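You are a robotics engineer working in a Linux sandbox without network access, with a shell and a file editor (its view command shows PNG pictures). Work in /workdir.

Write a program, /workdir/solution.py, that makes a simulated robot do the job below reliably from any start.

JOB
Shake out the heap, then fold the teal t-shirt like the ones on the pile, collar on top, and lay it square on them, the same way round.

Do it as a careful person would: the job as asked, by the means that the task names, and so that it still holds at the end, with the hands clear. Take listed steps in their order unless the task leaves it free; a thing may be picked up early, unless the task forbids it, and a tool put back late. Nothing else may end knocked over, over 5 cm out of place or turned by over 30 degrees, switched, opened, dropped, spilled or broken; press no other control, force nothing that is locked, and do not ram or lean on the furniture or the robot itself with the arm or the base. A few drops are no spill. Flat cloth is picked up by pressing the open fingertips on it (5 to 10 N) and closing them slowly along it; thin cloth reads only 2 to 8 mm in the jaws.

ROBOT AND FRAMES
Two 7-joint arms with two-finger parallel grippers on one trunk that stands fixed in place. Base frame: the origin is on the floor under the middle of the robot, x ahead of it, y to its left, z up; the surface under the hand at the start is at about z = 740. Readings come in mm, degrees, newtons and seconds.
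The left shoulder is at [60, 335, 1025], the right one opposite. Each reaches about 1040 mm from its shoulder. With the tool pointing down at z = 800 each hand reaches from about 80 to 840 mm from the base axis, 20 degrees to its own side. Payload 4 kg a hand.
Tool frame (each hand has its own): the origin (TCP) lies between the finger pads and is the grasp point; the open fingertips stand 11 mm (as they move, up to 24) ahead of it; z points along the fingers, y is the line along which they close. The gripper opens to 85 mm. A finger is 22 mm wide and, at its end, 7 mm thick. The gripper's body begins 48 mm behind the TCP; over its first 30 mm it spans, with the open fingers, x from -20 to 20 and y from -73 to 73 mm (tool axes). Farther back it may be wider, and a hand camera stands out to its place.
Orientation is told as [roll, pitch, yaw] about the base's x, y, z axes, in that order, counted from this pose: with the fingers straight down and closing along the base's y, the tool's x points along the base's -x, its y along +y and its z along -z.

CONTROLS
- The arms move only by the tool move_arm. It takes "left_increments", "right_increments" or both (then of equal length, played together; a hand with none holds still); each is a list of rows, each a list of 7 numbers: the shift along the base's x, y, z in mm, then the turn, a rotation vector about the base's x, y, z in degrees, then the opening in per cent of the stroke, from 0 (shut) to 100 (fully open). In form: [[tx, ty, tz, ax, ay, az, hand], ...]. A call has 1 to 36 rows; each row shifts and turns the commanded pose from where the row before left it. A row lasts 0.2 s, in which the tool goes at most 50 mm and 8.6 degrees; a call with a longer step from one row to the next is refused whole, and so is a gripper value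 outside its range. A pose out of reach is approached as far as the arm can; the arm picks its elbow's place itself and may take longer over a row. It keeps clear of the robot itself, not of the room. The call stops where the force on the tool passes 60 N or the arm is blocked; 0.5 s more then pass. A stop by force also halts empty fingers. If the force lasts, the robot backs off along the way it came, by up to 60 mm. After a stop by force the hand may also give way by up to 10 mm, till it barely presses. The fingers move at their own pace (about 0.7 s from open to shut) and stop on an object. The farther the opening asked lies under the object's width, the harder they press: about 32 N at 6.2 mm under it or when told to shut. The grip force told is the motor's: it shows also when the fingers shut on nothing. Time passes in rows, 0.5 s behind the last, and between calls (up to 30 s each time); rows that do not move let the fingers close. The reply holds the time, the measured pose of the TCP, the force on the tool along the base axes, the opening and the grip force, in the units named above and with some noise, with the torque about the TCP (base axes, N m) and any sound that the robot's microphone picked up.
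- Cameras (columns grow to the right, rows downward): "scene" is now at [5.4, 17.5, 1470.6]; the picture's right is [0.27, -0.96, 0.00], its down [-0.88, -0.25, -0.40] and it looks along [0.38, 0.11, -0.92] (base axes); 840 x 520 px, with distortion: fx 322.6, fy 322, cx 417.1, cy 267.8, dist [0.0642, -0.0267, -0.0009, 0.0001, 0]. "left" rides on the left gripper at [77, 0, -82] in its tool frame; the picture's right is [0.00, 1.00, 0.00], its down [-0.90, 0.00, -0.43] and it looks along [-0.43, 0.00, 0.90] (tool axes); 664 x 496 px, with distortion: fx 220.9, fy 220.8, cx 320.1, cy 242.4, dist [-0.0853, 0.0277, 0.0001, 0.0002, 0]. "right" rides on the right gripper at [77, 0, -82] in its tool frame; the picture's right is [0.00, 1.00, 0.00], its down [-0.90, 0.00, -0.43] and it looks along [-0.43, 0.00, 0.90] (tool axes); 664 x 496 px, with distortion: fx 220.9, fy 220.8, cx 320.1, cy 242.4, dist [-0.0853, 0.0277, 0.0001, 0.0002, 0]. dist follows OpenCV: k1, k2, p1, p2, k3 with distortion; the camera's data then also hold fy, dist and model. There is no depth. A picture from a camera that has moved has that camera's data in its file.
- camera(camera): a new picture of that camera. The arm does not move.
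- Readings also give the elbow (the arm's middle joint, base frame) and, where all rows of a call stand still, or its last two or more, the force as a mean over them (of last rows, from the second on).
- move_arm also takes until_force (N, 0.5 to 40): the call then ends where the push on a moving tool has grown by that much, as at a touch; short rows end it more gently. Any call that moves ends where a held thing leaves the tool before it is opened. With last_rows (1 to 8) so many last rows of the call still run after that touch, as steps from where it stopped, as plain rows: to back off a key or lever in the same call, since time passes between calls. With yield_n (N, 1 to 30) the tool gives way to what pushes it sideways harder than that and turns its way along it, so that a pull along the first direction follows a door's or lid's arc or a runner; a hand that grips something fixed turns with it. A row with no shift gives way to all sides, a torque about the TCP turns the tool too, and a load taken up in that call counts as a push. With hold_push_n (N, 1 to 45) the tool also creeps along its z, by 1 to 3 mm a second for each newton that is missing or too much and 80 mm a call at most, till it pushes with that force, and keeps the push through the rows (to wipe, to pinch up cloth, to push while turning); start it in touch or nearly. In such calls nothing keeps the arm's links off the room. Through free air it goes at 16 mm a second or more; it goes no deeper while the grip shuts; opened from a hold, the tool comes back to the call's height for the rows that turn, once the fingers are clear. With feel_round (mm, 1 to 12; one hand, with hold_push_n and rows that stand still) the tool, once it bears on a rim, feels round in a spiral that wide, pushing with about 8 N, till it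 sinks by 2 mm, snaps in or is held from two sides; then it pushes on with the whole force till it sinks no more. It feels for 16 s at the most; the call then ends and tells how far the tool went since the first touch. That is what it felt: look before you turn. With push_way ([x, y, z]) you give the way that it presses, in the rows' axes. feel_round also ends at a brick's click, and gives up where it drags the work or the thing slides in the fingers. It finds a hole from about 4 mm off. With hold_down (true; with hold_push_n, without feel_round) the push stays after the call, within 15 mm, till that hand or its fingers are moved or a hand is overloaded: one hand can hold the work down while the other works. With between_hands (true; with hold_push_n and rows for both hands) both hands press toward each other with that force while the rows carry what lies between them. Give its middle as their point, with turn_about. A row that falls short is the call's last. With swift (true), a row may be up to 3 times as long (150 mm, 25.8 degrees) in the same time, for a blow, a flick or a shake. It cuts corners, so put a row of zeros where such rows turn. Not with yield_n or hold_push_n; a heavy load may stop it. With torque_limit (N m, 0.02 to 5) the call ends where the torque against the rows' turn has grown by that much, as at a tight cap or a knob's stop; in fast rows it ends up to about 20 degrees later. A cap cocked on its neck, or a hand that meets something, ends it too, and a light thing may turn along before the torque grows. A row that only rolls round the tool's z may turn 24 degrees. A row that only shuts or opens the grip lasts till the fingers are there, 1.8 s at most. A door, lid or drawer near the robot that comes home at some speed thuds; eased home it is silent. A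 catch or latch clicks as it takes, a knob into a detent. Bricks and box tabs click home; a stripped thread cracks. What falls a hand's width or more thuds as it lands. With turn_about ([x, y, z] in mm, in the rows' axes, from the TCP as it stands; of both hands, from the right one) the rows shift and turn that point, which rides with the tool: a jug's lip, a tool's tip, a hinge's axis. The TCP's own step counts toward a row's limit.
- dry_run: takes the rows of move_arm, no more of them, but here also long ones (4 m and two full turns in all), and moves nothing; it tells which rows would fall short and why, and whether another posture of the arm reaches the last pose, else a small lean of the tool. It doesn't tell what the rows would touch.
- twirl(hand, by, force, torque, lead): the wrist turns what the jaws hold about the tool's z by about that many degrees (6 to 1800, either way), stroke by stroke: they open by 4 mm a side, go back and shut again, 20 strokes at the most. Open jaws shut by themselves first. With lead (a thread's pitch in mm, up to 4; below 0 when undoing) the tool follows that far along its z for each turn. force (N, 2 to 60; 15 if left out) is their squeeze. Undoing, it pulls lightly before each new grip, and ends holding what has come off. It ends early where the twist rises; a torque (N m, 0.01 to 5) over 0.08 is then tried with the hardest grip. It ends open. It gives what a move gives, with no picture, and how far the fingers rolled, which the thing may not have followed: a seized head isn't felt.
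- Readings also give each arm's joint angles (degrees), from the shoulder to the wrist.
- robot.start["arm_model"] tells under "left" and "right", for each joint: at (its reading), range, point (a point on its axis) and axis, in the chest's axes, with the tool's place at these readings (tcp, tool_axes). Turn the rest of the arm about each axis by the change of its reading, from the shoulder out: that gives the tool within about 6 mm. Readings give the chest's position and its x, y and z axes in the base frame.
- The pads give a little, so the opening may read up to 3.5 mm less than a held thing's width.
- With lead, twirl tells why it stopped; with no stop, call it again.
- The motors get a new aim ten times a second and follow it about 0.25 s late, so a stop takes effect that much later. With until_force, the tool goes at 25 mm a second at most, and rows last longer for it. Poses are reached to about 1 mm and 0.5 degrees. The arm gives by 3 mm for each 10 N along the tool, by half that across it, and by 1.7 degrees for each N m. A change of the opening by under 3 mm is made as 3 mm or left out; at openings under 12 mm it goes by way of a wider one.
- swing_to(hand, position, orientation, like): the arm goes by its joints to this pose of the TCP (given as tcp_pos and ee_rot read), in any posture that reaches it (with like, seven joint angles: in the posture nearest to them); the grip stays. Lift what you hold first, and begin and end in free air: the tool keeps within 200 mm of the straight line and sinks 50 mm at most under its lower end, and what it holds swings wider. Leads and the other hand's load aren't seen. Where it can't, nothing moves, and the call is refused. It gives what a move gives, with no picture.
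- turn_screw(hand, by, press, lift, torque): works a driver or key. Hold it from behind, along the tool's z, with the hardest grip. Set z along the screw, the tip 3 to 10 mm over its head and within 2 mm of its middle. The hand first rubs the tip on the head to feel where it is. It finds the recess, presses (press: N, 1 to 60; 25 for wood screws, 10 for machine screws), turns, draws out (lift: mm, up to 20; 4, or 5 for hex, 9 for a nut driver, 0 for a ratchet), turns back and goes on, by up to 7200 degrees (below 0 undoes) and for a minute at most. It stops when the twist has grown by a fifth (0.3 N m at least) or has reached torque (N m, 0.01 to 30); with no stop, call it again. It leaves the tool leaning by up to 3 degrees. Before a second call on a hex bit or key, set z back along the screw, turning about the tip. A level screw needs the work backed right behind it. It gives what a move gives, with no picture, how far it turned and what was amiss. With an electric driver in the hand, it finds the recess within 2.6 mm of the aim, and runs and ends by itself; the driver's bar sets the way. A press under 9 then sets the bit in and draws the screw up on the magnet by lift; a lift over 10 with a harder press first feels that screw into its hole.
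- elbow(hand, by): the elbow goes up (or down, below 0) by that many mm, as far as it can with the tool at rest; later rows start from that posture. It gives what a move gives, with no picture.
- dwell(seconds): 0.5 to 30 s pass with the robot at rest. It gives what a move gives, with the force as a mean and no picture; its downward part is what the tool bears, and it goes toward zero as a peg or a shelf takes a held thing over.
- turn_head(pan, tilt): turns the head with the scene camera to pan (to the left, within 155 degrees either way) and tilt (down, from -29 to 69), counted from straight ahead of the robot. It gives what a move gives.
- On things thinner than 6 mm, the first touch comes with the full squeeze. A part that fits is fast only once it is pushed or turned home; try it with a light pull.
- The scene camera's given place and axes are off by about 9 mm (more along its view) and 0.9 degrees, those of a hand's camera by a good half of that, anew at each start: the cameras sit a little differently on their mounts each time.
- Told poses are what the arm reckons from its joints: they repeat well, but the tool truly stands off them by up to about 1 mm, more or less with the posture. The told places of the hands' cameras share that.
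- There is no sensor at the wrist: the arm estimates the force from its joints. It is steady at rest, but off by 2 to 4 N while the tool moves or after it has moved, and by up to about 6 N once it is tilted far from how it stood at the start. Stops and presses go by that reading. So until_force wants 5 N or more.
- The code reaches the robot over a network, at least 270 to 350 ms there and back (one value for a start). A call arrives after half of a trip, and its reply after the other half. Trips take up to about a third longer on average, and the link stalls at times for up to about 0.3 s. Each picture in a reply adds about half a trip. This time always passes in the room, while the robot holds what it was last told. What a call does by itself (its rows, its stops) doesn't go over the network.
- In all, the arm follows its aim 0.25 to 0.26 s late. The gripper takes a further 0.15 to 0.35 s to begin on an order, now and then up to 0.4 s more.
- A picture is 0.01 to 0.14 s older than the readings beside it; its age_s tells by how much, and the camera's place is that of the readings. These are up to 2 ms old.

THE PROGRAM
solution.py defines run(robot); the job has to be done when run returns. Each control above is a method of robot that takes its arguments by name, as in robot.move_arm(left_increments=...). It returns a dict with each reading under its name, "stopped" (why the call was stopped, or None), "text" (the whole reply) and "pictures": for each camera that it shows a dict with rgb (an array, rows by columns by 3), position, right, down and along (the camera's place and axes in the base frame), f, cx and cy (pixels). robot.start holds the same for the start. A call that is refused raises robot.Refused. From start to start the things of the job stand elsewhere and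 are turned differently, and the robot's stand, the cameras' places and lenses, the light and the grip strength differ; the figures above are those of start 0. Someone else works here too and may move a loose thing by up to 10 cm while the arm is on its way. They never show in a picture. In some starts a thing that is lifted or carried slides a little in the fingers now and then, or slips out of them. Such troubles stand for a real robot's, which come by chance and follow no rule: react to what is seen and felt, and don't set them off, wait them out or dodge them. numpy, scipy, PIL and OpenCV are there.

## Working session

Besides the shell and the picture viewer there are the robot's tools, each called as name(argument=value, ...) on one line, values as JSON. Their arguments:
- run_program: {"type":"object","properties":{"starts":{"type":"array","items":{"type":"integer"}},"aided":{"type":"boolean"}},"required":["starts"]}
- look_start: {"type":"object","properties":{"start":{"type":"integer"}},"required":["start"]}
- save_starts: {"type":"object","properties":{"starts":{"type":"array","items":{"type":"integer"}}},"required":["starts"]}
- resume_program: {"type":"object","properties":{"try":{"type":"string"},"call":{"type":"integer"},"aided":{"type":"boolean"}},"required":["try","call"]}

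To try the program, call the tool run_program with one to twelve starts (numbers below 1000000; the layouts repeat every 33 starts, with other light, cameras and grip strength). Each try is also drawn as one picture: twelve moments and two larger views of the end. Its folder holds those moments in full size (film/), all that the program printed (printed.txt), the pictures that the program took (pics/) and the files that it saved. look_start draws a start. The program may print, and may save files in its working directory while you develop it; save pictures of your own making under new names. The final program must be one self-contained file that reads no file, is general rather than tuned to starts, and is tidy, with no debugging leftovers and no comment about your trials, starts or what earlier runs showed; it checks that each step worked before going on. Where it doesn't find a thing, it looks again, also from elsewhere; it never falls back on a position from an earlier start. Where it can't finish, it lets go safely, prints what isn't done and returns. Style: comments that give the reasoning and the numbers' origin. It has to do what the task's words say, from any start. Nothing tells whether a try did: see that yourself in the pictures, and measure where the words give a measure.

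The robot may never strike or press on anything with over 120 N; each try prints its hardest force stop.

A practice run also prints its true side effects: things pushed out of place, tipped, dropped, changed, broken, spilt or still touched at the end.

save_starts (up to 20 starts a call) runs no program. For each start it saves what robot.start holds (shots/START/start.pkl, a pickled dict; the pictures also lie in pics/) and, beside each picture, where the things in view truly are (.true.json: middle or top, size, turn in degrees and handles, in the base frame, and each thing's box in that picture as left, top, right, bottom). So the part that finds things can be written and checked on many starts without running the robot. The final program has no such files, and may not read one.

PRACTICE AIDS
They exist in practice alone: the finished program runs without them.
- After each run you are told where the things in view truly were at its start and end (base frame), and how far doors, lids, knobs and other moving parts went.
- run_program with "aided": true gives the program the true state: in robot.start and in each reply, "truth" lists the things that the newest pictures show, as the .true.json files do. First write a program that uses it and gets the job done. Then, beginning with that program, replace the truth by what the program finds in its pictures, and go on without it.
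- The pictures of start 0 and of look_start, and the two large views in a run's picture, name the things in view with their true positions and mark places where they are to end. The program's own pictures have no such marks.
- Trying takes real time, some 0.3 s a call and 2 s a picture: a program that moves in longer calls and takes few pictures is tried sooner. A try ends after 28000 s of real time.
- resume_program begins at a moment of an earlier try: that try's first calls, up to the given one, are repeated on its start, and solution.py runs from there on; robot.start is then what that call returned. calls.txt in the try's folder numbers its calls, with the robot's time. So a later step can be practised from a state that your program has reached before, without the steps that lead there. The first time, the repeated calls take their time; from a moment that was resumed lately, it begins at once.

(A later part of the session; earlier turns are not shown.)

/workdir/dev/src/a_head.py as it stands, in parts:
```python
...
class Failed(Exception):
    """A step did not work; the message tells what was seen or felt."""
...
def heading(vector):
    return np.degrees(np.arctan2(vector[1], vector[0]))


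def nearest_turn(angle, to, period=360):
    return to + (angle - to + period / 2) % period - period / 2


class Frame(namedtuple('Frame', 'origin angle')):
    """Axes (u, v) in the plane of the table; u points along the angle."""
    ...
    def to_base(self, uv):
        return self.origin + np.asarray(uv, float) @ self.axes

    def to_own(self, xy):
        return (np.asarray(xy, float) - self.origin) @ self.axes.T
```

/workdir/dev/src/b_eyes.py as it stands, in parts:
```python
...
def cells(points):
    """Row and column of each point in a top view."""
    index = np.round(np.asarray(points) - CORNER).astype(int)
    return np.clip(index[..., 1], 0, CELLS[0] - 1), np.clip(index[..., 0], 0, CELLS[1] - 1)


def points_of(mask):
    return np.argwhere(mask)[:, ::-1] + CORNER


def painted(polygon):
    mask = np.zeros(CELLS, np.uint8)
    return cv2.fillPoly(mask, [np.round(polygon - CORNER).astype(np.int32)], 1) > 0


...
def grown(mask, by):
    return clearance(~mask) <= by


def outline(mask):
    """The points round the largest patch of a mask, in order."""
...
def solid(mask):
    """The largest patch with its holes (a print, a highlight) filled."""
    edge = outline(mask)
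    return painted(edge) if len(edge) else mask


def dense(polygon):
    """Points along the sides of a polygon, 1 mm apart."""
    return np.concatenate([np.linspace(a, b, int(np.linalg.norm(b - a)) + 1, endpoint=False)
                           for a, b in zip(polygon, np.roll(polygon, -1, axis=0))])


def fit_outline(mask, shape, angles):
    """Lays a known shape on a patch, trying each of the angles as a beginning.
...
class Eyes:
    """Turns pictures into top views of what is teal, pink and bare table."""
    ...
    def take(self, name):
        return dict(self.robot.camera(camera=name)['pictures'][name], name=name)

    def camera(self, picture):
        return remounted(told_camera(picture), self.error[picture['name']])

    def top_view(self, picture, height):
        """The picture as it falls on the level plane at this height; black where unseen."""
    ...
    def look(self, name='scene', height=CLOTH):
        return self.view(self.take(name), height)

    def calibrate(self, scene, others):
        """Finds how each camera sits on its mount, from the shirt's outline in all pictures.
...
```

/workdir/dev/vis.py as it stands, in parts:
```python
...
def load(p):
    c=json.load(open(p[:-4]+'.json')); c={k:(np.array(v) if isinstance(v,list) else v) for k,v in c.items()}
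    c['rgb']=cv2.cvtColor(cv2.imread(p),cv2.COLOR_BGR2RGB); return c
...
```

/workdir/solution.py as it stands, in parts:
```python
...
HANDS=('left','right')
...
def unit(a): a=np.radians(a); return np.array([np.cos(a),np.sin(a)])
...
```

```bash
cd /workdir/dev/src; cat > c_arms.py <<'E'
# ------------------------------------------------------------------ moving

TIPS = 22           # the nearly shut fingertips stand this far ahead of the TCP
STROKE = 85.0       # the gripper's full opening
AJAR = 36           # the opening between grips

# tips: the point between the fingertips.  yaw: the turn about the vertical, counted
# on past a full turn the way the last joint can go: up to 300 on the left, -300 on
# the right.  lean: a level vector toward which the fingers are tipped.  gap: the opening.
Pose = namedtuple('Pose', 'tips yaw lean gap')


def pose(xy, z, yaw, lean=(0, 0), gap=0):
    return Pose(np.array([xy[0], xy[1], z], float), yaw, np.array(lean, float), gap)


def shifted(start, by, **changes):
    return start._replace(tips=start.tips + by, **changes)


def turn_of(yaw, lean):
    return (Rotation.from_rotvec([lean[1], -lean[0], 0], degrees=True)
            * Rotation.from_euler('z', yaw, degrees=True))


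def behind_tips(target, by):
    return target.tips + turn_of(0, target.lean).apply([0, 0, by])


def row_between(first, second):
    turn = turn_of(second.yaw, second.lean) * turn_of(first.yaw, first.lean).inv()
    return [*(behind_tips(second, TIPS) - behind_tips(first, TIPS)),
            *turn.as_rotvec(degrees=True), 100 * second.gap / STROKE]


class Arms:
    """Moves both hands through poses and checks that they arrive."""

    def __init__(self, robot):
        self.robot, self.last = robot, robot.start
        self.gap = {hand: robot.start[hand + '_finger_gap'] for hand in HANDS}
        chest, axes = np.array(robot.start['chest position']), np.array(robot.start['chest axes'])
        model = {hand: robot.start['arm_model'][hand] for hand in HANDS}
        self.shoulder = {hand: chest + model[hand]['point'][1] @ axes for hand in HANDS}
        _, shoulder, _, elbow, _, wrist, _ = np.array(model['left']['point'])
        self.hand_length = np.linalg.norm(wrist - model['left']['tcp']) + TIPS
        # 25 mm short of the straight arm, where the elbow still bends by 30 degrees.
        self.reach = np.linalg.norm(elbow - shoulder) + np.linalg.norm(wrist - elbow) - 25

    def pose(self, hand):
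        """Where the hand is by the last reading, with the opening last asked of it."""
        turn = Rotation.from_euler('xyz', self.last[hand + '_ee_rot'], degrees=True)
        fingers = turn.apply([0, 0, -1])
        lean = unit(heading(fingers)) * np.degrees(np.arccos(np.clip(-fingers[2], -1, 1)))
        yaw = (turn_of(0, lean).inv() * turn).as_rotvec(degrees=True)[2]
        # The last joint reads 0 with the camera on the far side, at a yaw of half a turn.
        yaw = nearest_turn(yaw, SIDE[hand] * (180 - self.last[hand + '_joint angles'][6]))
        return Pose(self.last[hand + '_tcp_pos'] + TIPS * fingers, yaw, lean, self.gap[hand])

    def holds(self, hand):
        """Shut fingers read 0 when empty and 2 mm or more on cloth."""
        return self.gap[hand] == 0 and self.last[hand + '_finger_gap'] > 0.8

    def within_reach(self, hand, target):
        """The pose, with the fingers tipped away from the shoulder as far as the reach needs."""
        away = unit(heading(target.tips - self.shoulder[hand]))
        for extra in range(60):
            leaning = target._replace(lean=target.lean + extra * away)
            wrist = behind_tips(leaning, self.hand_length)
            if np.linalg.norm(wrist - self.shoulder[hand]) <= self.reach:
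                return leaning
        raise Failed(f'{np.round(target.tips)} is out of the {hand} hand\'s reach')

    def play(self, rows, **options):
        self.last = self.robot.move_arm(
            **{hand + '_increments': np.array(rows[hand], float).tolist() for hand in rows}, **options)
        self.gap.update({hand: rows[hand][-1][6] * STROKE / 100 for hand in rows})
        if self.last['stopped']:
            raise Failed(f'a move was stopped: {self.last["stopped"]}')

    def move(self, *steps, pace=45):
        """Goes through the steps, each a dict of poses by hand, at most pace mm a row."""
        paths = {hand: [self.pose(hand)] for hand in steps[0]}
        for step in steps:
            legs = {hand: (path[-1], self.within_reach(hand, step[hand]))
                    for hand, path in paths.items()}
            # A row may turn the tool by 8.6 degrees.
            count = int(max(max(np.linalg.norm(b.tips - a.tips) / pace,
                                (abs(b.yaw - a.yaw) + np.linalg.norm(b.lean - a.lean)) / 8)
                            for a, b in legs.values())) + 1
            for hand, (a, b) in legs.items():
                paths[hand] += [Pose(*[p + (q - p) * k / count for p, q in zip(a[:3], b[:3])], b.gap)
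                                for k in range(1, count + 1)]
        for begin in range(0, len(next(iter(paths.values()))) - 1, 36):     # rows of one call
            parts = {hand: path[begin:begin + 37] for hand, path in paths.items()}
            self.play({hand: list(map(row_between, part, part[1:])) for hand, part in parts.items()})
            for hand, part in parts.items():
                # A hand that has just pressed comes up to 7 mm short of a lift.
                if np.linalg.norm(self.pose(hand).tips - part[-1].tips) > 15:
                    raise Failed(f'the {hand} hand fell short of {np.round(part[-1].tips)}')

    def carry(self, *steps, pace=45):
        """Moves, and checks that the hands still have the cloth."""
        self.move(*steps, pace=pace)
        for hand in steps[0]:
            if not self.holds(hand):
                raise Failed(f'the {hand} hand has lost the cloth')

    def raise_elbows(self):
        """Over the line from shoulder to wrist an elbow is clear of the walls and of the view."""
        for hand in HANDS:
            self.last = self.robot.elbow(hand=hand, by=200)

    def parked(self, hand, yaw=None):
        """High enough to lie behind the table in the scene picture, and near enough to the
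        middle for the camera to swing round."""
        return pose((500, SIDE[hand] * 190), TABLE + 300,
                    self.pose(hand).yaw if yaw is None else yaw, gap=AJAR)

    def park(self, turn=None):
        """Parks both hands; then turns each outward to the yaw of this size."""
        self.move({hand: self.parked(hand) for hand in HANDS})
        if turn is not None:
            self.move({hand: self.parked(hand, SIDE[hand] * turn) for hand in HANDS})
        self.raise_elbows()

    def take_posture(self):
        """Brings the arms into the posture from which every joint has room both ways."""
        self.park()
        for hand in HANDS:
            self.last = self.robot.swing_to(
                hand=hand, position=behind_tips(self.parked(hand), TIPS).tolist(),
                orientation=[0, 0, 180], like=[20, 20, 0, 80, 0, 80, -20])
            if self.last['stopped']:
                raise Failed(f'the {hand} arm was stopped: {self.last["stopped"]}')

    def press(self, hands, force):
        """Sets the fingertips down; closing before they bear lets the cloth slip under them."""
        for _ in range(4):
            self.play({hand: [[0] * 6 + [100 * self.gap[hand] / STROKE]] * 4 for hand in hands},
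                      hold_push_n=force)
            if all(self.last[hand + '_force'][2] > 0.65 * force for hand in hands):
                return
        raise Failed('the fingertips found no table to press on')

    def sweep_shut(self, inward, force):
        """Shuts slowly while each hand follows its outer finger, so that the inner finger
        stands still on the cloth and the outer one scoops up the edge with all its layers."""
        span = self.gap[next(iter(inward))]
        # Openings under 12 mm go by way of a wider one, so the last step is to shut.
        gaps = [*np.linspace(span, 15, int((span - 15) / 6) + 2), 3, 3, 3]
        self.play({hand: [[*way * (a - b) / 2, 0, 0, 0, 0, 100 * b / STROKE if b > 3 else 0]
                          for a, b in zip(gaps, gaps[1:])] for hand, way in inward.items()},
                  hold_push_n=force)

    def release(self, ways, gap=24):
        """Opens a little and draws off along the held edge, which so falls outward, then up."""
        now = {hand: self.pose(hand)._replace(gap=gap) for hand in ways}
        self.move(now, now, *[{hand: shifted(now[hand], [*way * along, up]) for hand, way in ways.items()}
                              for along, up in ((15, 15), (20, 70))], pace=16)


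E
cat > d_job.py <<'E'
# ------------------------------------------------------------------ the job

# point: on the cloth's edge.  inward: the way onto the cloth.  depth: how far on it the
# inner finger stands.  turn: about the size of the hand's yaw.
Grip = namedtuple('Grip', 'point inward depth turn lean', defaults=[(0, 0)])
Table = namedtuple('Table', 'front back left right')
Pile = namedtuple('Pile', 'frame top width mask')
Shirt = namedtuple('Shirt', 'frame misfit mask face_up')


def edge_point(mask, near, inward):
    """Where a finger (22 mm wide) that comes along inward past near first meets the cloth."""
    line = Frame(np.asarray(near, float), heading(inward))
    along, across = np.meshgrid(np.arange(-45, 46), np.arange(-10, 11), indexing='ij')
    met = mask[cells(line.to_base(np.stack([along, across], axis=-1)))].mean(axis=1) > 0.3
    if met[0] or not met.any():
        raise Failed(f'there is no edge of the shirt near {np.round(near)}')
    return line.to_base([met.argmax() - 45, 0])


def corner_point(shirt, near, toward):
    """The outline's outermost point toward a direction, about near; all in the shirt's axes."""
    edge = shirt.frame.to_own(outline(shirt.mask))
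    edge = edge[np.linalg.norm(edge - near, axis=1) < 45]
    if not len(edge):
        raise Failed('a corner of the shirt is not where its outline says')
    reach = edge @ toward
    return edge[reach > reach.max() - 2].mean(axis=0)


def folded_outline(low=-np.inf, high=np.inf, hem=0):
    """The shirt's outline once all beyond these v and before this u is folded in."""
    return np.clip(dense(OPEN_SHIRT), [hem, low], [np.inf, high])


class Job:
    def __init__(self, robot):
        self.robot, self.arms, self.eyes = robot, Arms(robot), Eyes(robot)
        self.table = self.pile = self.seen = None

    # -------------------------------------------------------------- looking

    def survey(self):
        """Calibrates the cameras and finds the table and the pile."""
        self.robot.turn_head(pan=0, tilt=52)
        self.arms.take_posture()
        for _ in range(3):
            pictures = []
            for turn in (180, 270, 90):
                self.arms.park(turn)
                pictures += [self.eyes.take(hand) for hand in HANDS]
            scene = self.eyes.take('scene')
            if self.eyes.view(scene).teal.sum() < 5000:
                raise Failed('the teal t-shirt is not on the table')
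            # Outlines agree within a millimetre unless the shirt was moved in between.
            if self.eyes.calibrate(scene, pictures) < 2.5:
                break
        self.find_pile()
        self.find_table(scene)

    def find_table(self, scene):
        view = self.eyes.view(scene, TABLE)
        top = view.bare | solid(view.teal)
        middle = self.pile.frame.origin[1]
        xs, ys = np.arange(CELLS[1]) + CORNER[0], np.arange(CELLS[0]) + CORNER[1]
        # Dark wood stands behind the table and left of it.
        back = xs[np.flatnonzero(top[np.abs(ys) < 300].mean(axis=0) > 0.6)[-1]]
        deep = (xs > back - 500) & (xs < back - 50)
        left = ys[np.flatnonzero((top[:, deep].mean(axis=1) < 0.4) & (ys > 0))[0]]
        # The front is the last step up in brightness, coming from the robot.
        rise = ndimage.gaussian_filter1d(
            np.median(view.light[(ys > middle) & (ys < left)], axis=0), 3, order=1)[xs < back - 550]
        front = xs[np.flatnonzero(rise > 0.5 * rise.max())[-1]]
        # The wall on the right has the table's colour, but a dark seam lies between them.
        light = np.median(view.light[:, (xs > front) & (xs < back)], axis=1)
        seam = ndimage.gaussian_filter1d(light, 12) - ndimage.gaussian_filter1d(light, 2)
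        beside = (ys < middle - 125) & (ys > middle - 300) & (ys > CORNER[1] + 30)
        self.table = Table(front, back, left, ys[beside][seam[beside].argmax()])

    def find_pile(self):
        """Finds the top shirt from afar, then from above; the two lines of sight give its height."""
        height = TABLE + 35
        scene = self.eyes.take('scene')
        far = solid(self.eyes.view(scene, height).pink)
        if far.sum() < 10000:
            raise Failed('the pile is not on the table')
        # The camera then stands nearly over the pile, the fingers out of its view.
        self.arms.move({'right': pose(points_of(far).mean(axis=0) + [-30, 30], TABLE + 250, -180, gap=AJAR)})
        above = self.eyes.take('right')
        self.arms.park()
        middles, slopes = [], []
        for picture in (scene, above):
            middles.append(points_of(solid(self.eyes.view(picture, height).pink)).mean(axis=0))
            sight = np.array([*middles[-1], height]) - self.eyes.camera(picture).position
            slopes.append(sight[:2] / sight[2])
        height -= (middles[0] - middles[1]) @ (slopes[0] - slopes[1]) / np.sum((slopes[0] - slopes[1]) ** 2)
        mask = solid(self.eyes.view(above, height).pink)
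        frame, misfit = fit_outline(mask, FOLDED_SHIRT, range(0, 360, 30))
        if misfit > 25:
            raise Failed('what is pink on the table does not look like a folded shirt')
        across = frame.to_own(points_of(mask))[:, 1]
        # The outline is that of the shirt's rounded sides, 8 mm under its top.
        self.pile = Pile(frame, height + 8, np.ptp(np.percentile(across, [2, 98])) / 0.96, mask)

    def find_shirt(self, shape, angles, height=CLOTH):
        self.seen = self.eyes.look('scene', height)
        self.seen_height = height
        mask = solid(self.seen.teal)
        if mask.sum() < 5000:
            raise Failed('the teal t-shirt is not in sight')
        frame, misfit = fit_outline(mask, shape, angles)
        # Only the front has a print, a hole of 35 square cm in the teal.
        return Shirt(frame, misfit, mask, (mask & ~self.seen.teal).sum() > 1000)

    def undisturbed(self):
        """Whether shirt and pile lie as last seen.  The arms hide parts of them, but a thing
        that was moved shows outside its old outline."""
        now = self.eyes.look('scene', self.seen_height)
        return all((new & ~grown(old, 7)).sum() < 150
                   for new, old in ((now.teal, self.seen.teal), (solid(now.pink), self.seen.pink)))

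    # -------------------------------------------------------------- gripping

    def pinch(self, grips, force=7, thickness=0, margin=14):
        """Takes hold of the cloth's edge, the outer finger beginning margin before it.

        Returns whether all hands hold; if not, they are open again above the cloth.
        """
        span, down = max(grip.depth for grip in grips.values()) + margin, {}
        for hand, grip in grips.items():
            yaw = nearest_turn(heading(grip.inward) - 90, SIDE[hand] * grip.turn, 180)
            down[hand] = pose(grip.point + grip.inward * (grip.depth - span / 2),
                              TABLE + 7 + thickness, yaw, grip.lean, span)
        # One after the other, in the given order, since the arms may have to cross.
        for hand, target in down.items():
            self.arms.move({hand: shifted(target, [0, 0, 130])})
        hover = {hand: shifted(target, [0, 0, 55]) for hand, target in down.items()}
        self.arms.move(hover)
        if not self.undisturbed():
            return False
        self.arms.move(down)
        self.arms.press(grips, force)
        if self.undisturbed():
            self.arms.sweep_shut({hand: grip.inward for hand, grip in grips.items()}, force)
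            if all(map(self.arms.holds, grips)):
                return True
            self.arms.release({hand: -grip.inward for hand, grip in grips.items()})
        self.arms.move(hover)
        return False

    def withdraw(self, hands=HANDS):
        """Parks the hands, the last that came first."""
        self.arms.move({hand: pose(now.tips, max(now.tips[2], TABLE + 150), now.yaw, now.lean, now.gap)
                        for hand, now in ((hand, self.arms.pose(hand)) for hand in hands)})
        for hand in reversed(list(hands)):
            self.arms.move({hand: self.arms.parked(hand)})
        self.arms.raise_elbows()

    def take_hold(self, look, choose_grips, **options):
        """Looks, chooses the grips and pinches, until all hands hold."""
        for _ in range(4):
            shirt = look()
            grips = choose_grips(shirt)
            if self.pinch(grips, **options):
                return shirt, grips
            print('The shirt was moved or the fingers missed it; looking again.')
            self.withdraw(grips)
        raise Failed('the fingers do not get hold of the shirt')

    def expect(self, what, shape, tolerance, angles=(170, 180, 190), height=CLOTH):
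        shirt = self.find_shirt(shape, angles, height)
        if shirt.misfit > tolerance:
            raise Failed(f'the shirt strays {shirt.misfit:.0f} mm from the outline of {what}')
        return shirt

    # -------------------------------------------------------------- the steps

    def shake_out(self):
        """Lifts the shirt by the shoulders, shakes it and lays it face down, collar near."""
        slope = 28      # of the shoulders' edge in the shirt's outline

        def shoulders(shirt):
            grips = {}
            for hand in HANDS:
                side = SIDE[hand] * np.sign(unit(shirt.frame.angle)[0])
                inward = -unit(shirt.frame.angle + side * slope)
                near = shirt.frame.to_base(np.multiply(SHOULDER, [1, side]))
                grips[hand] = Grip(edge_point(shirt.mask, near, inward), inward, 22, 90)
            return grips

        self.arms.park(90)
        self.take_hold(lambda: self.expect('an open shirt', OPEN_SHIRT, 40, range(0, 360, 20)), shoulders)
        held = {hand: self.arms.pose(hand) for hand in HANDS}
        half = np.linalg.norm(held['left'].tips - held['right'].tips) / 2
        # As near the middle as leaves room for a finger between the sleeve and the pile,
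        # and for a hand between the other sleeve and the cabinet.
        span = SLEEVE_TIP[1]
        middle = min(max(0, points_of(self.pile.mask)[:, 1].max() + span + 45), self.table.left - span - 85)
        far, near = self.table.back - 35, self.table.front + 140

        def at(x, height, lean=0):
            return {hand: pose((x, middle + SIDE[hand] * half), TABLE + height,
                               SIDE[hand] * (90 - slope), (lean, 0)) for hand in HANDS}

        self.arms.carry({hand: shifted(now, [0, 0, 40]) for hand, now in held.items()}, pace=21)
        # It hangs 360 mm below the fingers.  They point ahead, or the wrists would be out of reach.
        self.arms.carry(at(570, 440, 30), *[at(600, 410, 30), at(570, 440, 30)] * 2)
        # The hem touches down near the wall and is drawn some 8 cm, which smooths it.
        self.arms.carry(at(far, 395, 45), at(far, 360, 45), at(far - 30, 323, 40),
                        at((far + near) / 2, 168, 10), pace=35)
        self.arms.carry(at(near + 60, 38), at(near, 18), at(near, 10), pace=30)
        self.arms.release({hand: np.array([-0.3, 0]) for hand in HANDS})
        self.withdraw()

    def fold_side(self, far, shape):
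        """Folds one side in: the hand of that side takes the hem's corner, the other the sleeve."""
        near = 'left' if far == 'right' else 'right'
        side = -SIDE[far]       # with the collar near, v runs to the robot's right

        def ends(shirt):
            inward = unit(shirt.frame.angle - side * 90)
            hem = corner_point(shirt, np.multiply(HEM_CORNER, [1, side]), [-1, side])
            tip = corner_point(shirt, np.multiply(SLEEVE_TIP, [1, side]), [0, side])
            # The whole width of the finger is to be on the cloth; the sleeve's tip is pointed.
            return {far: Grip(edge_point(shirt.mask, shirt.frame.to_base(hem + [18, 0]), inward), inward, 22, 180),
                    near: Grip(shirt.frame.to_base(tip - [4, 0]), inward, 28, 180)}

        self.arms.park(180)
        shirt, grips = self.take_hold(lambda: self.expect('the shirt face down', shape, 30), ends)
        # The bend takes up 3 mm of cloth.
        crease = self.pile.width / 2 + 3
        held = {hand: self.arms.pose(hand) for hand in grips}

        def swung(angle):
            """On an ellipse, so that the flap stays slack and does not lift the rest."""
            step = {}
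            for hand, now in held.items():
                radius = side * shirt.frame.to_own(now.tips[:2])[1] - crease
                cosine, sine = unit(angle)
                step[hand] = pose(now.tips[:2] + grips[hand].inward * radius * (1 - cosine),
                                  TABLE + 7 + 9 * angle / 180 + 0.75 * radius * sine, now.yaw)
            return step

        self.arms.carry(*map(swung, range(15, 91, 15)))
        self.arms.carry(*map(swung, range(105, 181, 15)))
        self.arms.release({hand: grip.inward for hand, grip in grips.items()})
        self.withdraw(grips)

    def fold_hem(self, shape):
        """Folds the hem up to just short of the neck."""
        def hem(shirt):
            inward = unit(shirt.frame.angle)
            # The hands stand as near each other as their bodies allow, leaning apart.
            return {hand: Grip(edge_point(shirt.mask, shirt.frame.to_base([0, -SIDE[hand] * 56]), inward),
                               inward, 24, 270, 6 * SIDE[hand] * unit(shirt.frame.angle + 90))
                    for hand in HANDS}

        self.arms.park(270)
        shirt, grips = self.take_hold(lambda: self.expect('a strip', shape, 25, height=CLOTH + 4), hem,
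                                      thickness=5, margin=16)
        way = unit(shirt.frame.angle)
        neck = edge_point(shirt.mask, shirt.frame.to_base(NECK), -way)
        held = {hand: self.arms.pose(hand) for hand in HANDS}
        # The hem lands 26 mm past the fingers.  It is to lie 18 mm short of the neck, since
        # turning the packet over moves it on by as much.
        length = (neck - (held['left'].tips + held['right'].tips)[:2] / 2) @ way - 26 - 18

        def swung(part):
            gone = part * length
            height = min(1.2 * gone, 0.34 * length, length - gone)
            return {hand: pose(now.tips[:2] + way * gone, TABLE + 7 + 14 * part + height, now.yaw, grips[hand].lean)
                    for hand, now in held.items()}

        self.arms.carry(*map(swung, (0.05, 0.285, 0.5)), pace=30)
        self.arms.carry(*map(swung, (0.66, 1)), pace=30)
        self.arms.release({hand: way for hand in HANDS})
        self.withdraw()

    def lay_on_pile(self, shape):
        """Lifts the packet by its collar end and draws it onto the pile, face up."""
        def collar_end(shirt):
            inward = -unit(shirt.frame.angle)
            edges = {hand: edge_point(shirt.mask, shirt.frame.to_base([443, -SIDE[hand] * 65]), inward)
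                     for hand in HANDS}
            middle = (edges['left'] + edges['right']) / 2
            # Leaning ahead keeps the outer finger on the table while the inner one is on the packet.
            return {hand: Grip(edge + inward * ((middle - edge) @ inward), inward, 48, 270, 5 * inward)
                    for hand, edge in edges.items()}

        shirt, grips = self.take_hold(lambda: self.expect('a packet', shape, 25, height=CLOTH + 8), collar_end,
                                      force=9, margin=18)
        held = {hand: self.arms.pose(hand).tips[:2] for hand in HANDS}
        start = Frame((held['left'] + held['right']) / 2, nearest_turn(shirt.frame.angle + 180, 0))
        half = np.linalg.norm(held['left'] - held['right']) / 2
        along = start.to_own(points_of(shirt.mask))[:, 0]
        hanging, length = np.percentile(along, 99), np.ptp(along)

        def at(frame, u, z, leans=None):
            return {hand: pose(frame.to_base([u, SIDE[hand] * half]), z, frame.angle + SIDE[hand] * 270,
                               leans[hand] if leans else (0, 0)) for hand in HANDS}

        self.arms.carry(at(start, 10, TABLE + 40), at(start, 45, TABLE + 85), pace=30)
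        self.arms.carry(at(start, 135, TABLE + 190), at(start, 175, TABLE + 280), pace=30)
        pile, top = self.pile.frame, self.pile.top
        # Turned over, the packet is 10 mm shorter; its fold touches down 20 mm early and is drawn home.
        fold = -(length - 10) / 2
        first, last = fold - 20, fold + hanging - 10
        # The right hand's camera stands out by 92 mm, 90 mm up: it leans away from the wall.
        room = min(at(pile, u, top)['right'].tips[1] for u in (first, last + 20)) - self.table.right - 15
        aside = next((a for a in range(40) if unit(a) @ [92, -90] <= room), 40)
        leans = {'right': (0, -aside), 'left': (0, -aside)}
        leans['left'] = self.arms.within_reach('left', at(pile, last + 20, top + 20, leans)['left']).lean

        def lay(part, height):
            return at(pile, first + part * (last - first), top + height, leans)

        self.arms.carry(lay(0, hanging + 50), lay(0, hanging + 14), pace=35)
        self.arms.carry(lay(0.1, hanging - 16), lay(0.525, 0.6 * hanging), pace=20)
        self.arms.carry(lay(0.875, 48), lay(1, 20), pace=20)
        self.arms.release({hand: unit(pile.angle) for hand in HANDS}, gap=30)
        self.withdraw(('right', 'left'))

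    def steps(self):
        half = self.pile.width / 2
        return [self.shake_out,
                lambda: self.fold_side('left', OPEN_SHIRT),
                lambda: self.fold_side('right', folded_outline(low=-half)),
                lambda: self.fold_hem(folded_outline(-half, half)),
                lambda: self.lay_on_pile(folded_outline(-half, half, 220))]


def run(robot):
    job = Job(robot)
    try:
        job.survey()
        for step in job.steps():
            step()
    except (Failed, robot.Refused) as why:
        print('Not done:', why)
E
cd ..; cat > wrap.py <<'E'


# ======================================================= practice wrapper
import time as _time, pickle as _pickle, traceback as _tb, sys as _sys
_LOG=open('log.txt','w'); _T0=_time.time()
def log(*a): print(*a,file=_LOG,flush=True)
def _r(x,n=0): 
    x=np.round(np.array(x,float),n); return (x if n else x.astype(int)).tolist()
class Spy:
    def __init__(s,robot): s._r=robot; s.start=robot.start; s.Refused=robot.Refused; s.truth=None; s.n=CFG.get('call',0); s.minel=0
    def __getattr__(s,name):
        f=getattr(s._r,name)
        def call(**kw):
            fr=_sys._getframe(1); st=[]
            while fr and len(st)<5:
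                if fr.f_code.co_name not in('play','<lambda>','<listcomp>','<dictcomp>','wrapped'): st.append(fr.f_code.co_name)
                fr=fr.f_back
            l=f(**kw); s.n+=1
            if l.get('truth'): s.truth={t['name']:t for t in l['truth']}
            head=f"#{s.n} {l['clock']:.0f}s {_time.time()-_T0:.0f}r {name} {'<'.join(st[:3])} {kw.get('camera','')} {l.get('stopped') or ''}"
            if name=='camera':
                t=(s.truth or {}).get('teal t-shirt') if l.get('truth') else None
                log(head,*([[_r(c) for c in t['own_corners']],'neck',_r(t['neck']),'c',_r(t['centre']),'top',t['top_z'],'open',t['lies_open']] if t else []))
            else:
                log(head,*[f"\n    {h[0]} p{_r(l[h+'_tcp_pos'])} r{_r(l[h+'_ee_rot'])} f{_r(l[h+'_force'])} gap{l[h+'_finger_gap']} gf{l[h+'_grasp_force']:.0f} j{_r(l[h+'_joint angles'])} el{_r(l[h+'_elbow'])}" for h in HANDS if name!='move_arm' or h+'_increments' in kw])
                s.minel=min(s.minel,l['right_elbow'][1]) if s.n>8 else 0
            return l
        return call
def _hook(cls,name,after):
    f=getattr(cls,name)
    def wrapped(self,*a,**k):
        r=f(self,*a,**k); after(self,r,*a); return r
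    setattr(cls,name,wrapped)
def _both(*a): print(*a); log(*a)
_hook(Job,'find_shirt',lambda j,r,*a:log(f'   shirt {_r(r.frame.origin)} {r.frame.angle:.1f} misfit {r.misfit:.0f} area {r.mask.sum()} up {r.face_up}'))
_hook(Eyes,'calibrate',lambda e,r,*a:log(f'   calib {r:.2f}',{k:_r(v,1) for k,v in e.error.items()}))
def _state(j,*a):
    p=j.pile; t=(j.robot.truth or {}).get('folded pink t-shirt')
    _both(f'pile {_r(p.frame.origin)} a{p.frame.angle:.1f} top{p.top:.0f} w{p.width:.0f} table {_r(j.table)}', f"true {_r(t['centre'])} {t['yaw']+90}" if t else '')
    _pickle.dump(dict(error={k:v.tolist() for k,v in j.eyes.error.items()},tint={k:list(map(float,v)) for k,v in j.eyes.tint.items()},table=list(map(float,j.table)),
        pile=[p.frame.origin.tolist(),float(p.frame.angle),float(p.top),float(p.width)]),open('state.pkl','wb'))
_hook(Job,'survey',_state)
for _n in('shake_out','fold_side','fold_hem','lay_on_pile'):
    _hook(Job,_n,lambda j,r,*a,_n=_n:_both(f'== {_n} done at call {j.robot.n}, {j.arms.last["clock"]:.0f}s, {_time.time()-_T0:.0f}r'))
def _final(j):
    j.arms.park(180); C=j.pile.frame.origin
    j.arms.move({'right':pose(C+[-30,30],TABLE+270,-180,gap=AJAR)}); j.eyes.take('right'); j.arms.park(); j.eyes.take('scene')
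def run(robot):
    spy=Spy(robot); j=Job(spy)
    try:
        if 'state' in CFG:
            S=CFG['state']; j.eyes.error={k:np.array(v) for k,v in S['error'].items()}; j.eyes.tint=S['tint']; j.table=Table(*S['table'])
            F=Frame(np.array(S['pile'][0]),S['pile'][1]); j.pile=Pile(F,*S['pile'][2:],painted(F.to_base(FOLDED_SHIRT))); _state(j)
        else: j.survey()
        if 'script' in CFG: exec(CFG['script'],dict(globals(),j=j))
        else:
            for step in j.steps()[CFG.get('first',0):CFG.get('last',9)]: step()
            if CFG.get('last',9)>4: _final(j)
    except (Failed,robot.Refused) as why:
        _both('Not done:',why); log(_tb.format_exc()); j.eyes.take('scene')
    print('right elbow min y',spy.minel)
E
cat > build.py <<'E'
"""build.py final | build.py [from=RUN call=N] [first=K] [last=K] [script=FILE]"""
import sys,glob,pickle
src=''.join(open(p).read() for p in sorted(glob.glob('/workdir/dev/src/*.py')))
if sys.argv[1:]!=['final']:
    A=dict(a.split('=') for a in sys.argv[1:]); C={k:int(A[k]) for k in('first','last','call') if k in A}
    if 'from' in A: C['state']=pickle.load(open(glob.glob(f"/workdir/runs/{A['from']}*/**/state.pkl",recursive=True)[0],'rb'))
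    if 'script' in A: C['script']=open(A['script']).read()
    src+=f'\nCFG={C!r}\n'+open('/workdir/dev/wrap.py').read()
open('/workdir/solution.py','w').write(src); compile(src,'s','exec')
E
python3 build.py last=0
```

```text
(no output)
```

run_program(starts=[25,21,3,30], aided=true)

```text
start 25: the program crashed; ended at 34 s after 11 calls; force stops 0; side effects: none; picture: runs/018_start25/film.png
truly, at the start (base frame, mm): teal t-shirt middle [527.0, -58.0, 742.0], its own corners (two of the hem, then the upper outer ends) [[360.0, 173.0, 742.0], [255.0, -143.0, 742.0], [555.0, -333.0, 742.0], [715.0, 145.0, 743.0]], the middle of its top edge [719.0, -122.0, 742.0], 100% lying open; folded pink t-shirt middle [504.0, -513.0, 771.0], turned -80.0 degrees; folded yellow t-shirt middle [507.0, -515.0, 750.0], turned -82.0 degrees
truly, at the end (base frame, mm): teal t-shirt middle [527.0, -58.0, 742.0], its own corners (two of the hem, then the upper outer ends) [[360.0, 173.0, 742.0], [255.0, -143.0, 742.0], [555.0, -333.0, 742.0], [715.0, 145.0, 743.0]], the middle of its top edge [719.0, -122.0, 742.0], 100% lying open; folded pink t-shirt middle [504.0, -513.0, 771.0], turned -80.0 degrees; potato middle [400.0, 620.0, 1076.0], turned 8.0 degrees
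Traceback (most recent call last):
  File "solution.py", line 830, in run
    else: j.survey()
          ~~~~~~~~^^
  File "solution.py", line 808, in wrapped
    r=f(self,*a,**k); after(self,r,*a); return r
  File "solution.py", line 486, in survey
    pictures += [self.eyes.take(hand) for hand in HANDS]
                 ~~~~~~~~~~~~~~^^^^^^
  File "solution.py", line 177, in take
    return dict(self.robot.camera(camera=name)['pictures'][name], name=name)
                ~~~~~~~~~~~~~~~~~^^^^^^^^^^^^^
  File "solution.py", line 796, in call
    head=f"#{s.n} {l['clock']:.0f}s {_time.time()-_T0:.0f}r {name} {'<'.join(st[:3])} {kw.get('camera','')} {l.get('stopped') or ''}"
                   ~^^^^^^^^^
KeyError: 'clock'

start 21: the program crashed; ended at 30 s after 11 calls; force stops 0; side effects: none; picture: runs/018_start21/film.png
truly, at the start (base frame, mm): teal t-shirt middle [447.0, 44.0, 742.0], its own corners (two of the hem, then the upper outer ends) [[211.0, 204.0, 742.0], [220.0, -129.0, 742.0], [569.0, -205.0, 743.0], [555.0, 299.0, 743.0]], the middle of its top edge [650.0, 50.0, 742.0], 100% lying open; folded pink t-shirt middle [507.0, -414.0, 771.0], turned -96.0 degrees; folded yellow t-shirt middle [505.0, -428.0, 750.0], turned -98.0 degrees
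truly, at the end (base frame, mm): teal t-shirt middle [447.0, 44.0, 742.0], its own corners (two of the hem, then the upper outer ends) [[211.0, 204.0, 742.0], [220.0, -129.0, 742.0], [569.0, -205.0, 743.0], [555.0, 299.0, 743.0]], the middle of its top edge [650.0, 50.0, 742.0], 100% lying open; folded pink t-shirt middle [507.0, -414.0, 771.0], turned -96.0 degrees; folded yellow t-shirt middle [505.0, -428.0, 750.0], turned -98.0 degrees
Traceback (most recent call last):
  File "solution.py", line 830, in run
    else: j.survey()
          ~~~~~~~~^^
  File "solution.py", line 808, in wrapped
    r=f(self,*a,**k); after(self,r,*a); return r
  File "solution.py", line 486, in survey
    pictures += [self.eyes.take(hand) for hand in HANDS]
                 ~~~~~~~~~~~~~~^^^^^^
  File "solution.py", line 177, in take
    return dict(self.robot.camera(camera=name)['pictures'][name], name=name)
                ~~~~~~~~~~~~~~~~~^^^^^^^^^^^^^
  File "solution.py", line 796, in call
    head=f"#{s.n} {l['clock']:.0f}s {_time.time()-_T0:.0f}r {name} {'<'.join(st[:3])} {kw.get('camera','')} {l.get('stopped') or ''}"
                   ~^^^^^^^^^
KeyError: 'clock'

start 3: the program crashed; ended at 30 s after 11 calls; force stops 0; side effects: none; picture: runs/018_start3/film.png
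truly, at the start (base frame, mm): teal t-shirt middle [503.0, -10.0, 742.0], its own corners (two of the hem, then the upper outer ends) [[275.0, 161.0, 742.0], [268.0, -172.0, 742.0], [612.0, -264.0, 743.0], [622.0, 240.0, 743.0]], the middle of its top edge [706.0, -14.0, 742.0], 100% lying open; folded pink t-shirt middle [441.0, -406.0, 771.0], turned -101.0 degrees; folded yellow t-shirt middle [438.0, -417.0, 750.0], turned -104.0 degrees
truly, at the end (base frame, mm): teal t-shirt middle [503.0, -10.0, 742.0], its own corners (two of the hem, then the upper outer ends) [[275.0, 161.0, 742.0], [268.0, -172.0, 742.0], [612.0, -264.0, 743.0], [622.0, 240.0, 743.0]], the middle of its top edge [706.0, -14.0, 742.0], 100% lying open; folded pink t-shirt middle [441.0, -406.0, 771.0], turned -101.0 degrees; folded yellow t-shirt middle [438.0, -417.0, 750.0], turned -104.0 degrees
Traceback (most recent call last):
  File "solution.py", line 830, in run
    else: j.survey()
          ~~~~~~~~^^
  File "solution.py", line 808, in wrapped
    r=f(self,*a,**k); after(self,r,*a); return r
  File "solution.py", line 486, in survey
    pictures += [self.eyes.take(hand) for hand in HANDS]
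                 ~~~~~~~~~~~~~~^^^^^^
  File "solution.py", line 177, in take
    return dict(self.robot.camera(camera=name)['pictures'][name], name=name)
                ~~~~~~~~~~~~~~~~~^^^^^^^^^^^^^
  File "solution.py", line 796, in call
    head=f"#{s.n} {l['clock']:.0f}s {_time.time()-_T0:.0f}r {name} {'<'.join(st[:3])} {kw.get('camera','')} {l.get('stopped') or ''}"
                   ~^^^^^^^^^
KeyError: 'clock'

start 30: the program crashed; ended at 33 s after 11 calls; force stops 0; side effects: none; picture: runs/018_start30/film.png
truly, at the start (base frame, mm): teal t-shirt middle [491.0, 48.0, 742.0], its own corners (two of the hem, then the upper outer ends) [[281.0, 241.0, 742.0], [242.0, -90.0, 742.0], [575.0, -216.0, 743.0], [634.0, 285.0, 743.0]], the middle of its top edge [693.0, 24.0, 742.0], 100% lying open; folded pink t-shirt middle [377.0, -336.0, 771.0], turned -93.0 degrees; folded yellow t-shirt middle [375.0, -348.0, 750.0], turned -96.0 degrees
truly, at the end (base frame, mm): teal t-shirt middle [491.0, 48.0, 742.0], its own corners (two of the hem, then the upper outer ends) [[281.0, 241.0, 742.0], [242.0, -90.0, 742.0], [575.0, -216.0, 743.0], [634.0, 285.0, 743.0]], the middle of its top edge [693.0, 24.0, 742.0], 100% lying open; folded pink t-shirt middle [377.0, -336.0, 771.0], turned -93.0 degrees; folded yellow t-shirt middle [375.0, -348.0, 750.0], turned -96.0 degrees
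Traceback (most recent call last):
  File "solution.py", line 830, in run
    else: j.survey()
          ~~~~~~~~^^
  File "solution.py", line 808, in wrapped
    r=f(self,*a,**k); after(self,r,*a); return r
  File "solution.py", line 486, in survey
    pictures += [self.eyes.take(hand) for hand in HANDS]
                 ~~~~~~~~~~~~~~^^^^^^
  File "solution.py", line 177, in take
    return dict(self.robot.camera(camera=name)['pictures'][name], name=name)
                ~~~~~~~~~~~~~~~~~^^^^^^^^^^^^^
  File "solution.py", line 796, in call
    head=f"#{s.n} {l['clock']:.0f}s {_time.time()-_T0:.0f}r {name} {'<'.join(st[:3])} {kw.get('camera','')} {l.get('stopped') or ''}"
                   ~^^^^^^^^^
KeyError: 'clock'
```

```bash
cd /workdir/dev; sed -i "s/{l\['clock'\]:.0f}s {_time/{l.get('clock',0):.0f}s {_time/" wrap.py; python3 build.py last=0; ls ../runs/018_start25; cat ../runs/018_start25/log.txt | cut -c1-150
```

```text
calls.txt
film
film.png
log.txt
pics
printed.txt
solution.py
#1 2s 1r turn_head survey<run<<module>   
    l p[443, 123, 1050] r[0, 0, 0] f[0, 0, 0] gap85.3 gf0 j[7, 21, -31, 84, 10, 79, 142] el[204, 318, 1420] 
    r p[413, -354, 1076] r[0, 0, 0] f[0, 0, 0] gap85.3 gf0 j[114, -38, 76, 96, 37, 94, 140] el[175, -558, 1360]
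#2 4s 2r move_arm move<park<take_posture   
    l p[499, 190, 1062] r[0, 0, 0] f[-1, 0, 0] gap36.0 gf0 j[-1, 24, -29, 77, 11, 82, 153] el[226, 339, 1412] 
    r p[500, -190, 1062] r[0, 0, 0] f[-1, 0, 0] gap35.7 gf0 j[154, -41, 97, 79, 41, 94, 128] el[307, -438, 1348]
#3 6s 3r elbow raise_elbows<park<take_posture   
    l p[499, 190, 1062] r[0, 0, 0] f[-1, 1, 1] gap36.0 gf0 j[11, 22, -10, 77, 4, 82, 160] el[211, 307, 1417] 
    r p[500, -190, 1062] r[0, 0, 0] f[-1, 0, 0] gap35.7 gf0 j[154, -41, 97, 79, 41, 94, 128] el[307, -438, 1348]
#4 9s 5r elbow raise_elbows<park<take_posture   
    l p[499, 190, 1062] r[0, 0, 0] f[-1, 1, 1] gap36.0 gf0 j[11, 22, -10, 77, 4, 82, 159] el[211, 307, 1417] 
    r p[499, -191, 1062] r[0, 0, 0] f[-1, 0, 0] gap35.7 gf0 j[174, -23, 148, 79, 12, 82, 154] el[220, -329, 1415]
#5 18s 10r swing_to take_posture<survey<run   
    l p[500, 190, 1062] r[0, 0, 180] f[-1, 1, 1] gap36.0 gf0 j[19, 21, 2, 78, -1, 82, -16] el[205, 287, 1418] 
    r p[499, -191, 1062] r[0, 0, 0] f[0, 0, 0] gap35.7 gf0 j[174, -22, 148, 79, 12, 82, 154] el[219, -330, 1415]
#6 29s 15r swing_to take_posture<survey<run   
    l p[500, 190, 1062] r[0, 0, 180] f[-1, 1, 0] gap36.0 gf0 j[19, 21, 2, 78, -1, 82, -16] el[205, 287, 1418] 
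    r p[500, -190, 1062] r[0, 0, 180] f[0, -3, 3] gap35.7 gf0 j[19, 21, 2, 78, 0, 81, -17] el[203, -287, 1418]
#7 30s 16r move_arm move<park<survey   
    l p[500, 190, 1062] r[0, 0, 180] f[0, 2, 0] gap36.0 gf0 j[19, 21, 2, 77, 0, 82, -17] el[205, 286, 1417] 
    r p[501, -190, 1061] r[0, 0, 180] f[0, -1, 2] gap35.7 gf0 j[19, 21, 2, 77, -1, 82, -17] el[207, -286, 1417]
#8 31s 17r move_arm move<park<survey   
    l p[500, 190, 1063] r[0, 0, -180] f[-1, 0, 0] gap36.0 gf0 j[19, 21, 2, 78, -1, 81, -17] el[202, 287, 1419] 
    r p[500, -190, 1063] r[0, 0, 180] f[2, -1, 1] gap35.7 gf0 j[18, 21, 2, 78, -1, 82, -17] el[203, -288, 1418]
#9 32s 17r elbow raise_elbows<park<survey   
    l p[500, 190, 1063] r[0, 0, -180] f[-1, 0, 0] gap36.0 gf0 j[19, 21, 2, 78, -1, 81, -17] el[202, 287, 1419] 
    r p[500, -190, 1063] r[0, 0, 180] f[2, -1, 1] gap35.7 gf0 j[18, 21, 2, 78, -1, 82, -17] el[204, -288, 1418]
#10 33s 18r elbow raise_elbows<park<survey   
    l p[500, 190, 1063] r[0, 0, -180] f[-1, 0, 0] gap36.0 gf0 j[19, 21, 2, 78, -1, 81, -17] el[202, 287, 1419] 
    r p[500, -190, 1063] r[0, 0, 180] f[2, -1, 1] gap35.7 gf0 j[18, 21, 2, 78, -1, 82, -17] el[204, -288, 1418]
```

run_program(starts=[25,21,3], aided=true)

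```text
start 25: the program ran to its end; ended at 64 s after 31 calls; force stops 0; side effects: none; picture: runs/019_start25/film.png
truly, at the start (base frame, mm): teal t-shirt middle [527.0, -58.0, 742.0], its own corners (two of the hem, then the upper outer ends) [[360.0, 173.0, 742.0], [255.0, -143.0, 742.0], [555.0, -333.0, 742.0], [715.0, 145.0, 743.0]], the middle of its top edge [719.0, -122.0, 742.0], 100% lying open; folded pink t-shirt middle [504.0, -513.0, 771.0], turned -80.0 degrees; folded yellow t-shirt middle [507.0, -515.0, 750.0], turned -82.0 degrees
truly, at the end (base frame, mm): teal t-shirt middle [527.0, -58.0, 742.0], its own corners (two of the hem, then the upper outer ends) [[360.0, 173.0, 742.0], [255.0, -143.0, 742.0], [555.0, -333.0, 742.0], [715.0, 145.0, 743.0]], the middle of its top edge [719.0, -122.0, 742.0], 100% lying open; folded pink t-shirt middle [504.0, -513.0, 771.0], turned -80.0 degrees; potato middle [400.0, 620.0, 1076.0], turned 8.0 degrees
pile [507, -513] a11.4 top780 w177 table [208, 823, 353, -687] true [504, -513, 771] 10.0
right elbow min y -371.9

start 21: the program ran to its end; ended at 58 s after 31 calls; force stops 0; side effects: none; picture: runs/019_start21/film.png
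truly, at the start (base frame, mm): teal t-shirt middle [447.0, 44.0, 742.0], its own corners (two of the hem, then the upper outer ends) [[211.0, 204.0, 742.0], [220.0, -129.0, 742.0], [569.0, -205.0, 743.0], [555.0, 299.0, 743.0]], the middle of its top edge [650.0, 50.0, 742.0], 100% lying open; folded pink t-shirt middle [507.0, -414.0, 771.0], turned -96.0 degrees; folded yellow t-shirt middle [505.0, -428.0, 750.0], turned -98.0 degrees
truly, at the end (base frame, mm): teal t-shirt middle [447.0, 44.0, 742.0], its own corners (two of the hem, then the upper outer ends) [[211.0, 204.0, 742.0], [220.0, -129.0, 742.0], [569.0, -205.0, 743.0], [555.0, 299.0, 743.0]], the middle of its top edge [650.0, 50.0, 742.0], 100% lying open; folded pink t-shirt middle [507.0, -414.0, 771.0], turned -96.0 degrees; folded yellow t-shirt middle [505.0, -428.0, 750.0], turned -98.0 degrees
pile [506, -416] a-5.1 top777 w180 table [202, 829, 459, -593] true [507, -414, 771] -6.0
right elbow min y -343.9

start 3: the program ran to its end; ended at 59 s after 31 calls; force stops 0; side effects: none; picture: runs/019_start3/film.png
truly, at the start (base frame, mm): teal t-shirt middle [503.0, -10.0, 742.0], its own corners (two of the hem, then the upper outer ends) [[275.0, 161.0, 742.0], [268.0, -172.0, 742.0], [612.0, -264.0, 743.0], [622.0, 240.0, 743.0]], the middle of its top edge [706.0, -14.0, 742.0], 100% lying open; folded pink t-shirt middle [441.0, -406.0, 771.0], turned -101.0 degrees; folded yellow t-shirt middle [438.0, -417.0, 750.0], turned -104.0 degrees
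truly, at the end (base frame, mm): teal t-shirt middle [503.0, -10.0, 742.0], its own corners (two of the hem, then the upper outer ends) [[275.0, 161.0, 742.0], [268.0, -172.0, 742.0], [612.0, -264.0, 743.0], [622.0, 240.0, 743.0]], the middle of its top edge [706.0, -14.0, 742.0], 100% lying open; folded pink t-shirt middle [441.0, -406.0, 771.0], turned -101.0 degrees; folded yellow t-shirt middle [438.0, -417.0, 750.0], turned -104.0 degrees
pile [441, -405] a-9.9 top779 w177 table [199, 824, 455, -586] true [441, -406, 771] -11.0
right elbow min y -341.1
```

```bash
cd /workdir/dev; cat > off.py <<'E'
import pickle,json,glob,time,sys,os
exec(''.join(open(p).read() for p in sorted(glob.glob('/workdir/dev/src/*.py'))))
def eyes_of(run):
    S=pickle.load(open(glob.glob(f'/workdir/runs/{run}*/state.pkl')[0],'rb')); E=Eyes(None); E.error={k:np.array(v) for k,v in S['error'].items()}; E.tint=S['tint']; return E,S
def pic(run,n):
    p=glob.glob(f'/workdir/runs/{run}*/pics/{int(n):03d}_*.png')[0]; c=json.load(open(p[:-4]+'.json')); c['rgb']=cv2.cvtColor(cv2.imread(p),cv2.COLOR_BGR2RGB); c['name']=p[:-4].split('_')[-1]; return c
def patch(top,frame,u0,u1,v0,v1,s=1.):
    """top view resampled in a frame: u up, v left; returns BGR image and a mapper"""
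    U,V=np.meshgrid(np.arange(u1,u0,-s),np.arange(v1,v0,-s),indexing='ij'); P=frame.to_base(np.stack([U,V],-1))-CORNER
    im=cv2.remap(top,P[...,0].astype('f4'),P[...,1].astype('f4'),cv2.INTER_CUBIC)
    return np.ascontiguousarray(np.clip(im[...,::-1],0,255).astype('u1')),(lambda uv:np.round(np.c_[(v1-np.array(uv)[:,1])/s,(u1-np.array(uv)[:,0])/s]).astype(np.int32))
E
python3 - <<'E'
exec(open('off.py').read())
run='019_start21'; E,S=eyes_of(run); print([os.path.basename(p) for p in sorted(glob.glob(f'/workdir/runs/{run}/pics/*.png'))]); print(open(f'/workdir/runs/{run}/log.txt').read().count('calib'),[l for l in open(f'/workdir/runs/{run}/log.txt') if 'calib ' in l])
ps=sorted(glob.glob(f'/workdir/runs/{run}/pics/*.png')); sc=[p for p in ps if 'scene' in p][1]; rt=[p for p in ps if 'right' in p][-1]
c=pic(run,os.path.basename(sc)[:3]); v=E.view(c); f,m=fit_outline(solid(v.teal),OPEN_SHIRT,range(0,360,20)); print(f,m)
a,mp=patch(E.top_view(c,742),f,-20,480,-280,280,0.7); cv2.polylines(a,[mp(OPEN_SHIRT)],True,(0,0,255),1)
print(cv2.approxPolyDP(f.to_own(outline(v.teal)).astype('f4'),1.8,True)[:,0].round().astype(int).tolist())
c=pic(run,os.path.basename(rt)[:3]); k=solid(E.view(c,772).pink); f,m=fit_outline(k,FOLDED_SHIRT,range(0,360,30)); print(f,m)
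print(cv2.approxPolyDP(f.to_own(outline(k)).astype('f4'),1.5,True)[:,0].round().astype(int).tolist())
b,mp=patch(E.top_view(c,772),f,-125,125,-140,140,0.35); cv2.polylines(b,[mp(FOLDED_SHIRT)],True,(0,0,255),1)
cv2.imwrite('s.jpg',np.hstack([a[:714],b[:714]]))
E
```

```text
['000_left.png', '000_right.png', '000_scene.png', '014_left.png', '015_right.png', '022_left.png', '023_right.png', '029_left.png', '030_right.png', '031_scene.png', '032_scene.png', '034_right.png']
1 ["   calib 0.69 {'left': [1.8, -3.6, 2.8, -0.3, 0.6, -0.1], 'right': [6.2, 3.3, 6.5, 0.0, 0.3, 0.5], 'scene': [-2.9, 5.7, -1.8, 0.8, -0.0, 0.6]}\n"]
Frame(origin=array([213.90488783,  39.54193123]), angle=np.float64(1.2420729263988903)) 10.297254957426413
[[343, -257], [331, -256], [252, -205], [252, -198], [262, -173], [262, -169], [258, -166], [2, -166], [0, -164], [-1, 161], [1, 164], [258, 167], [263, 170], [251, 205], [328, 254], [341, 258], [347, 253], [396, 170], [439, 68], [449, 56], [439, 31], [435, -2], [440, -32], [449, -51], [448, -57], [436, -74], [399, -165], [352, -247]]
Frame(origin=array([ 507.08159327, -415.701579  ]), angle=np.float64(-5.097490504667121)) 6.399662436621587
[[85, -90], [20, -92], [-29, -90], [-94, -84], [-107, -78], [-109, -73], [-112, -36], [-112, 20], [-108, 67], [-102, 82], [-92, 86], [-37, 88], [-15, 91], [78, 92], [84, 91], [90, 86], [99, 64], [108, 53], [107, 44], [102, 29], [98, -1], [102, -27], [109, -49], [98, -62]]
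```

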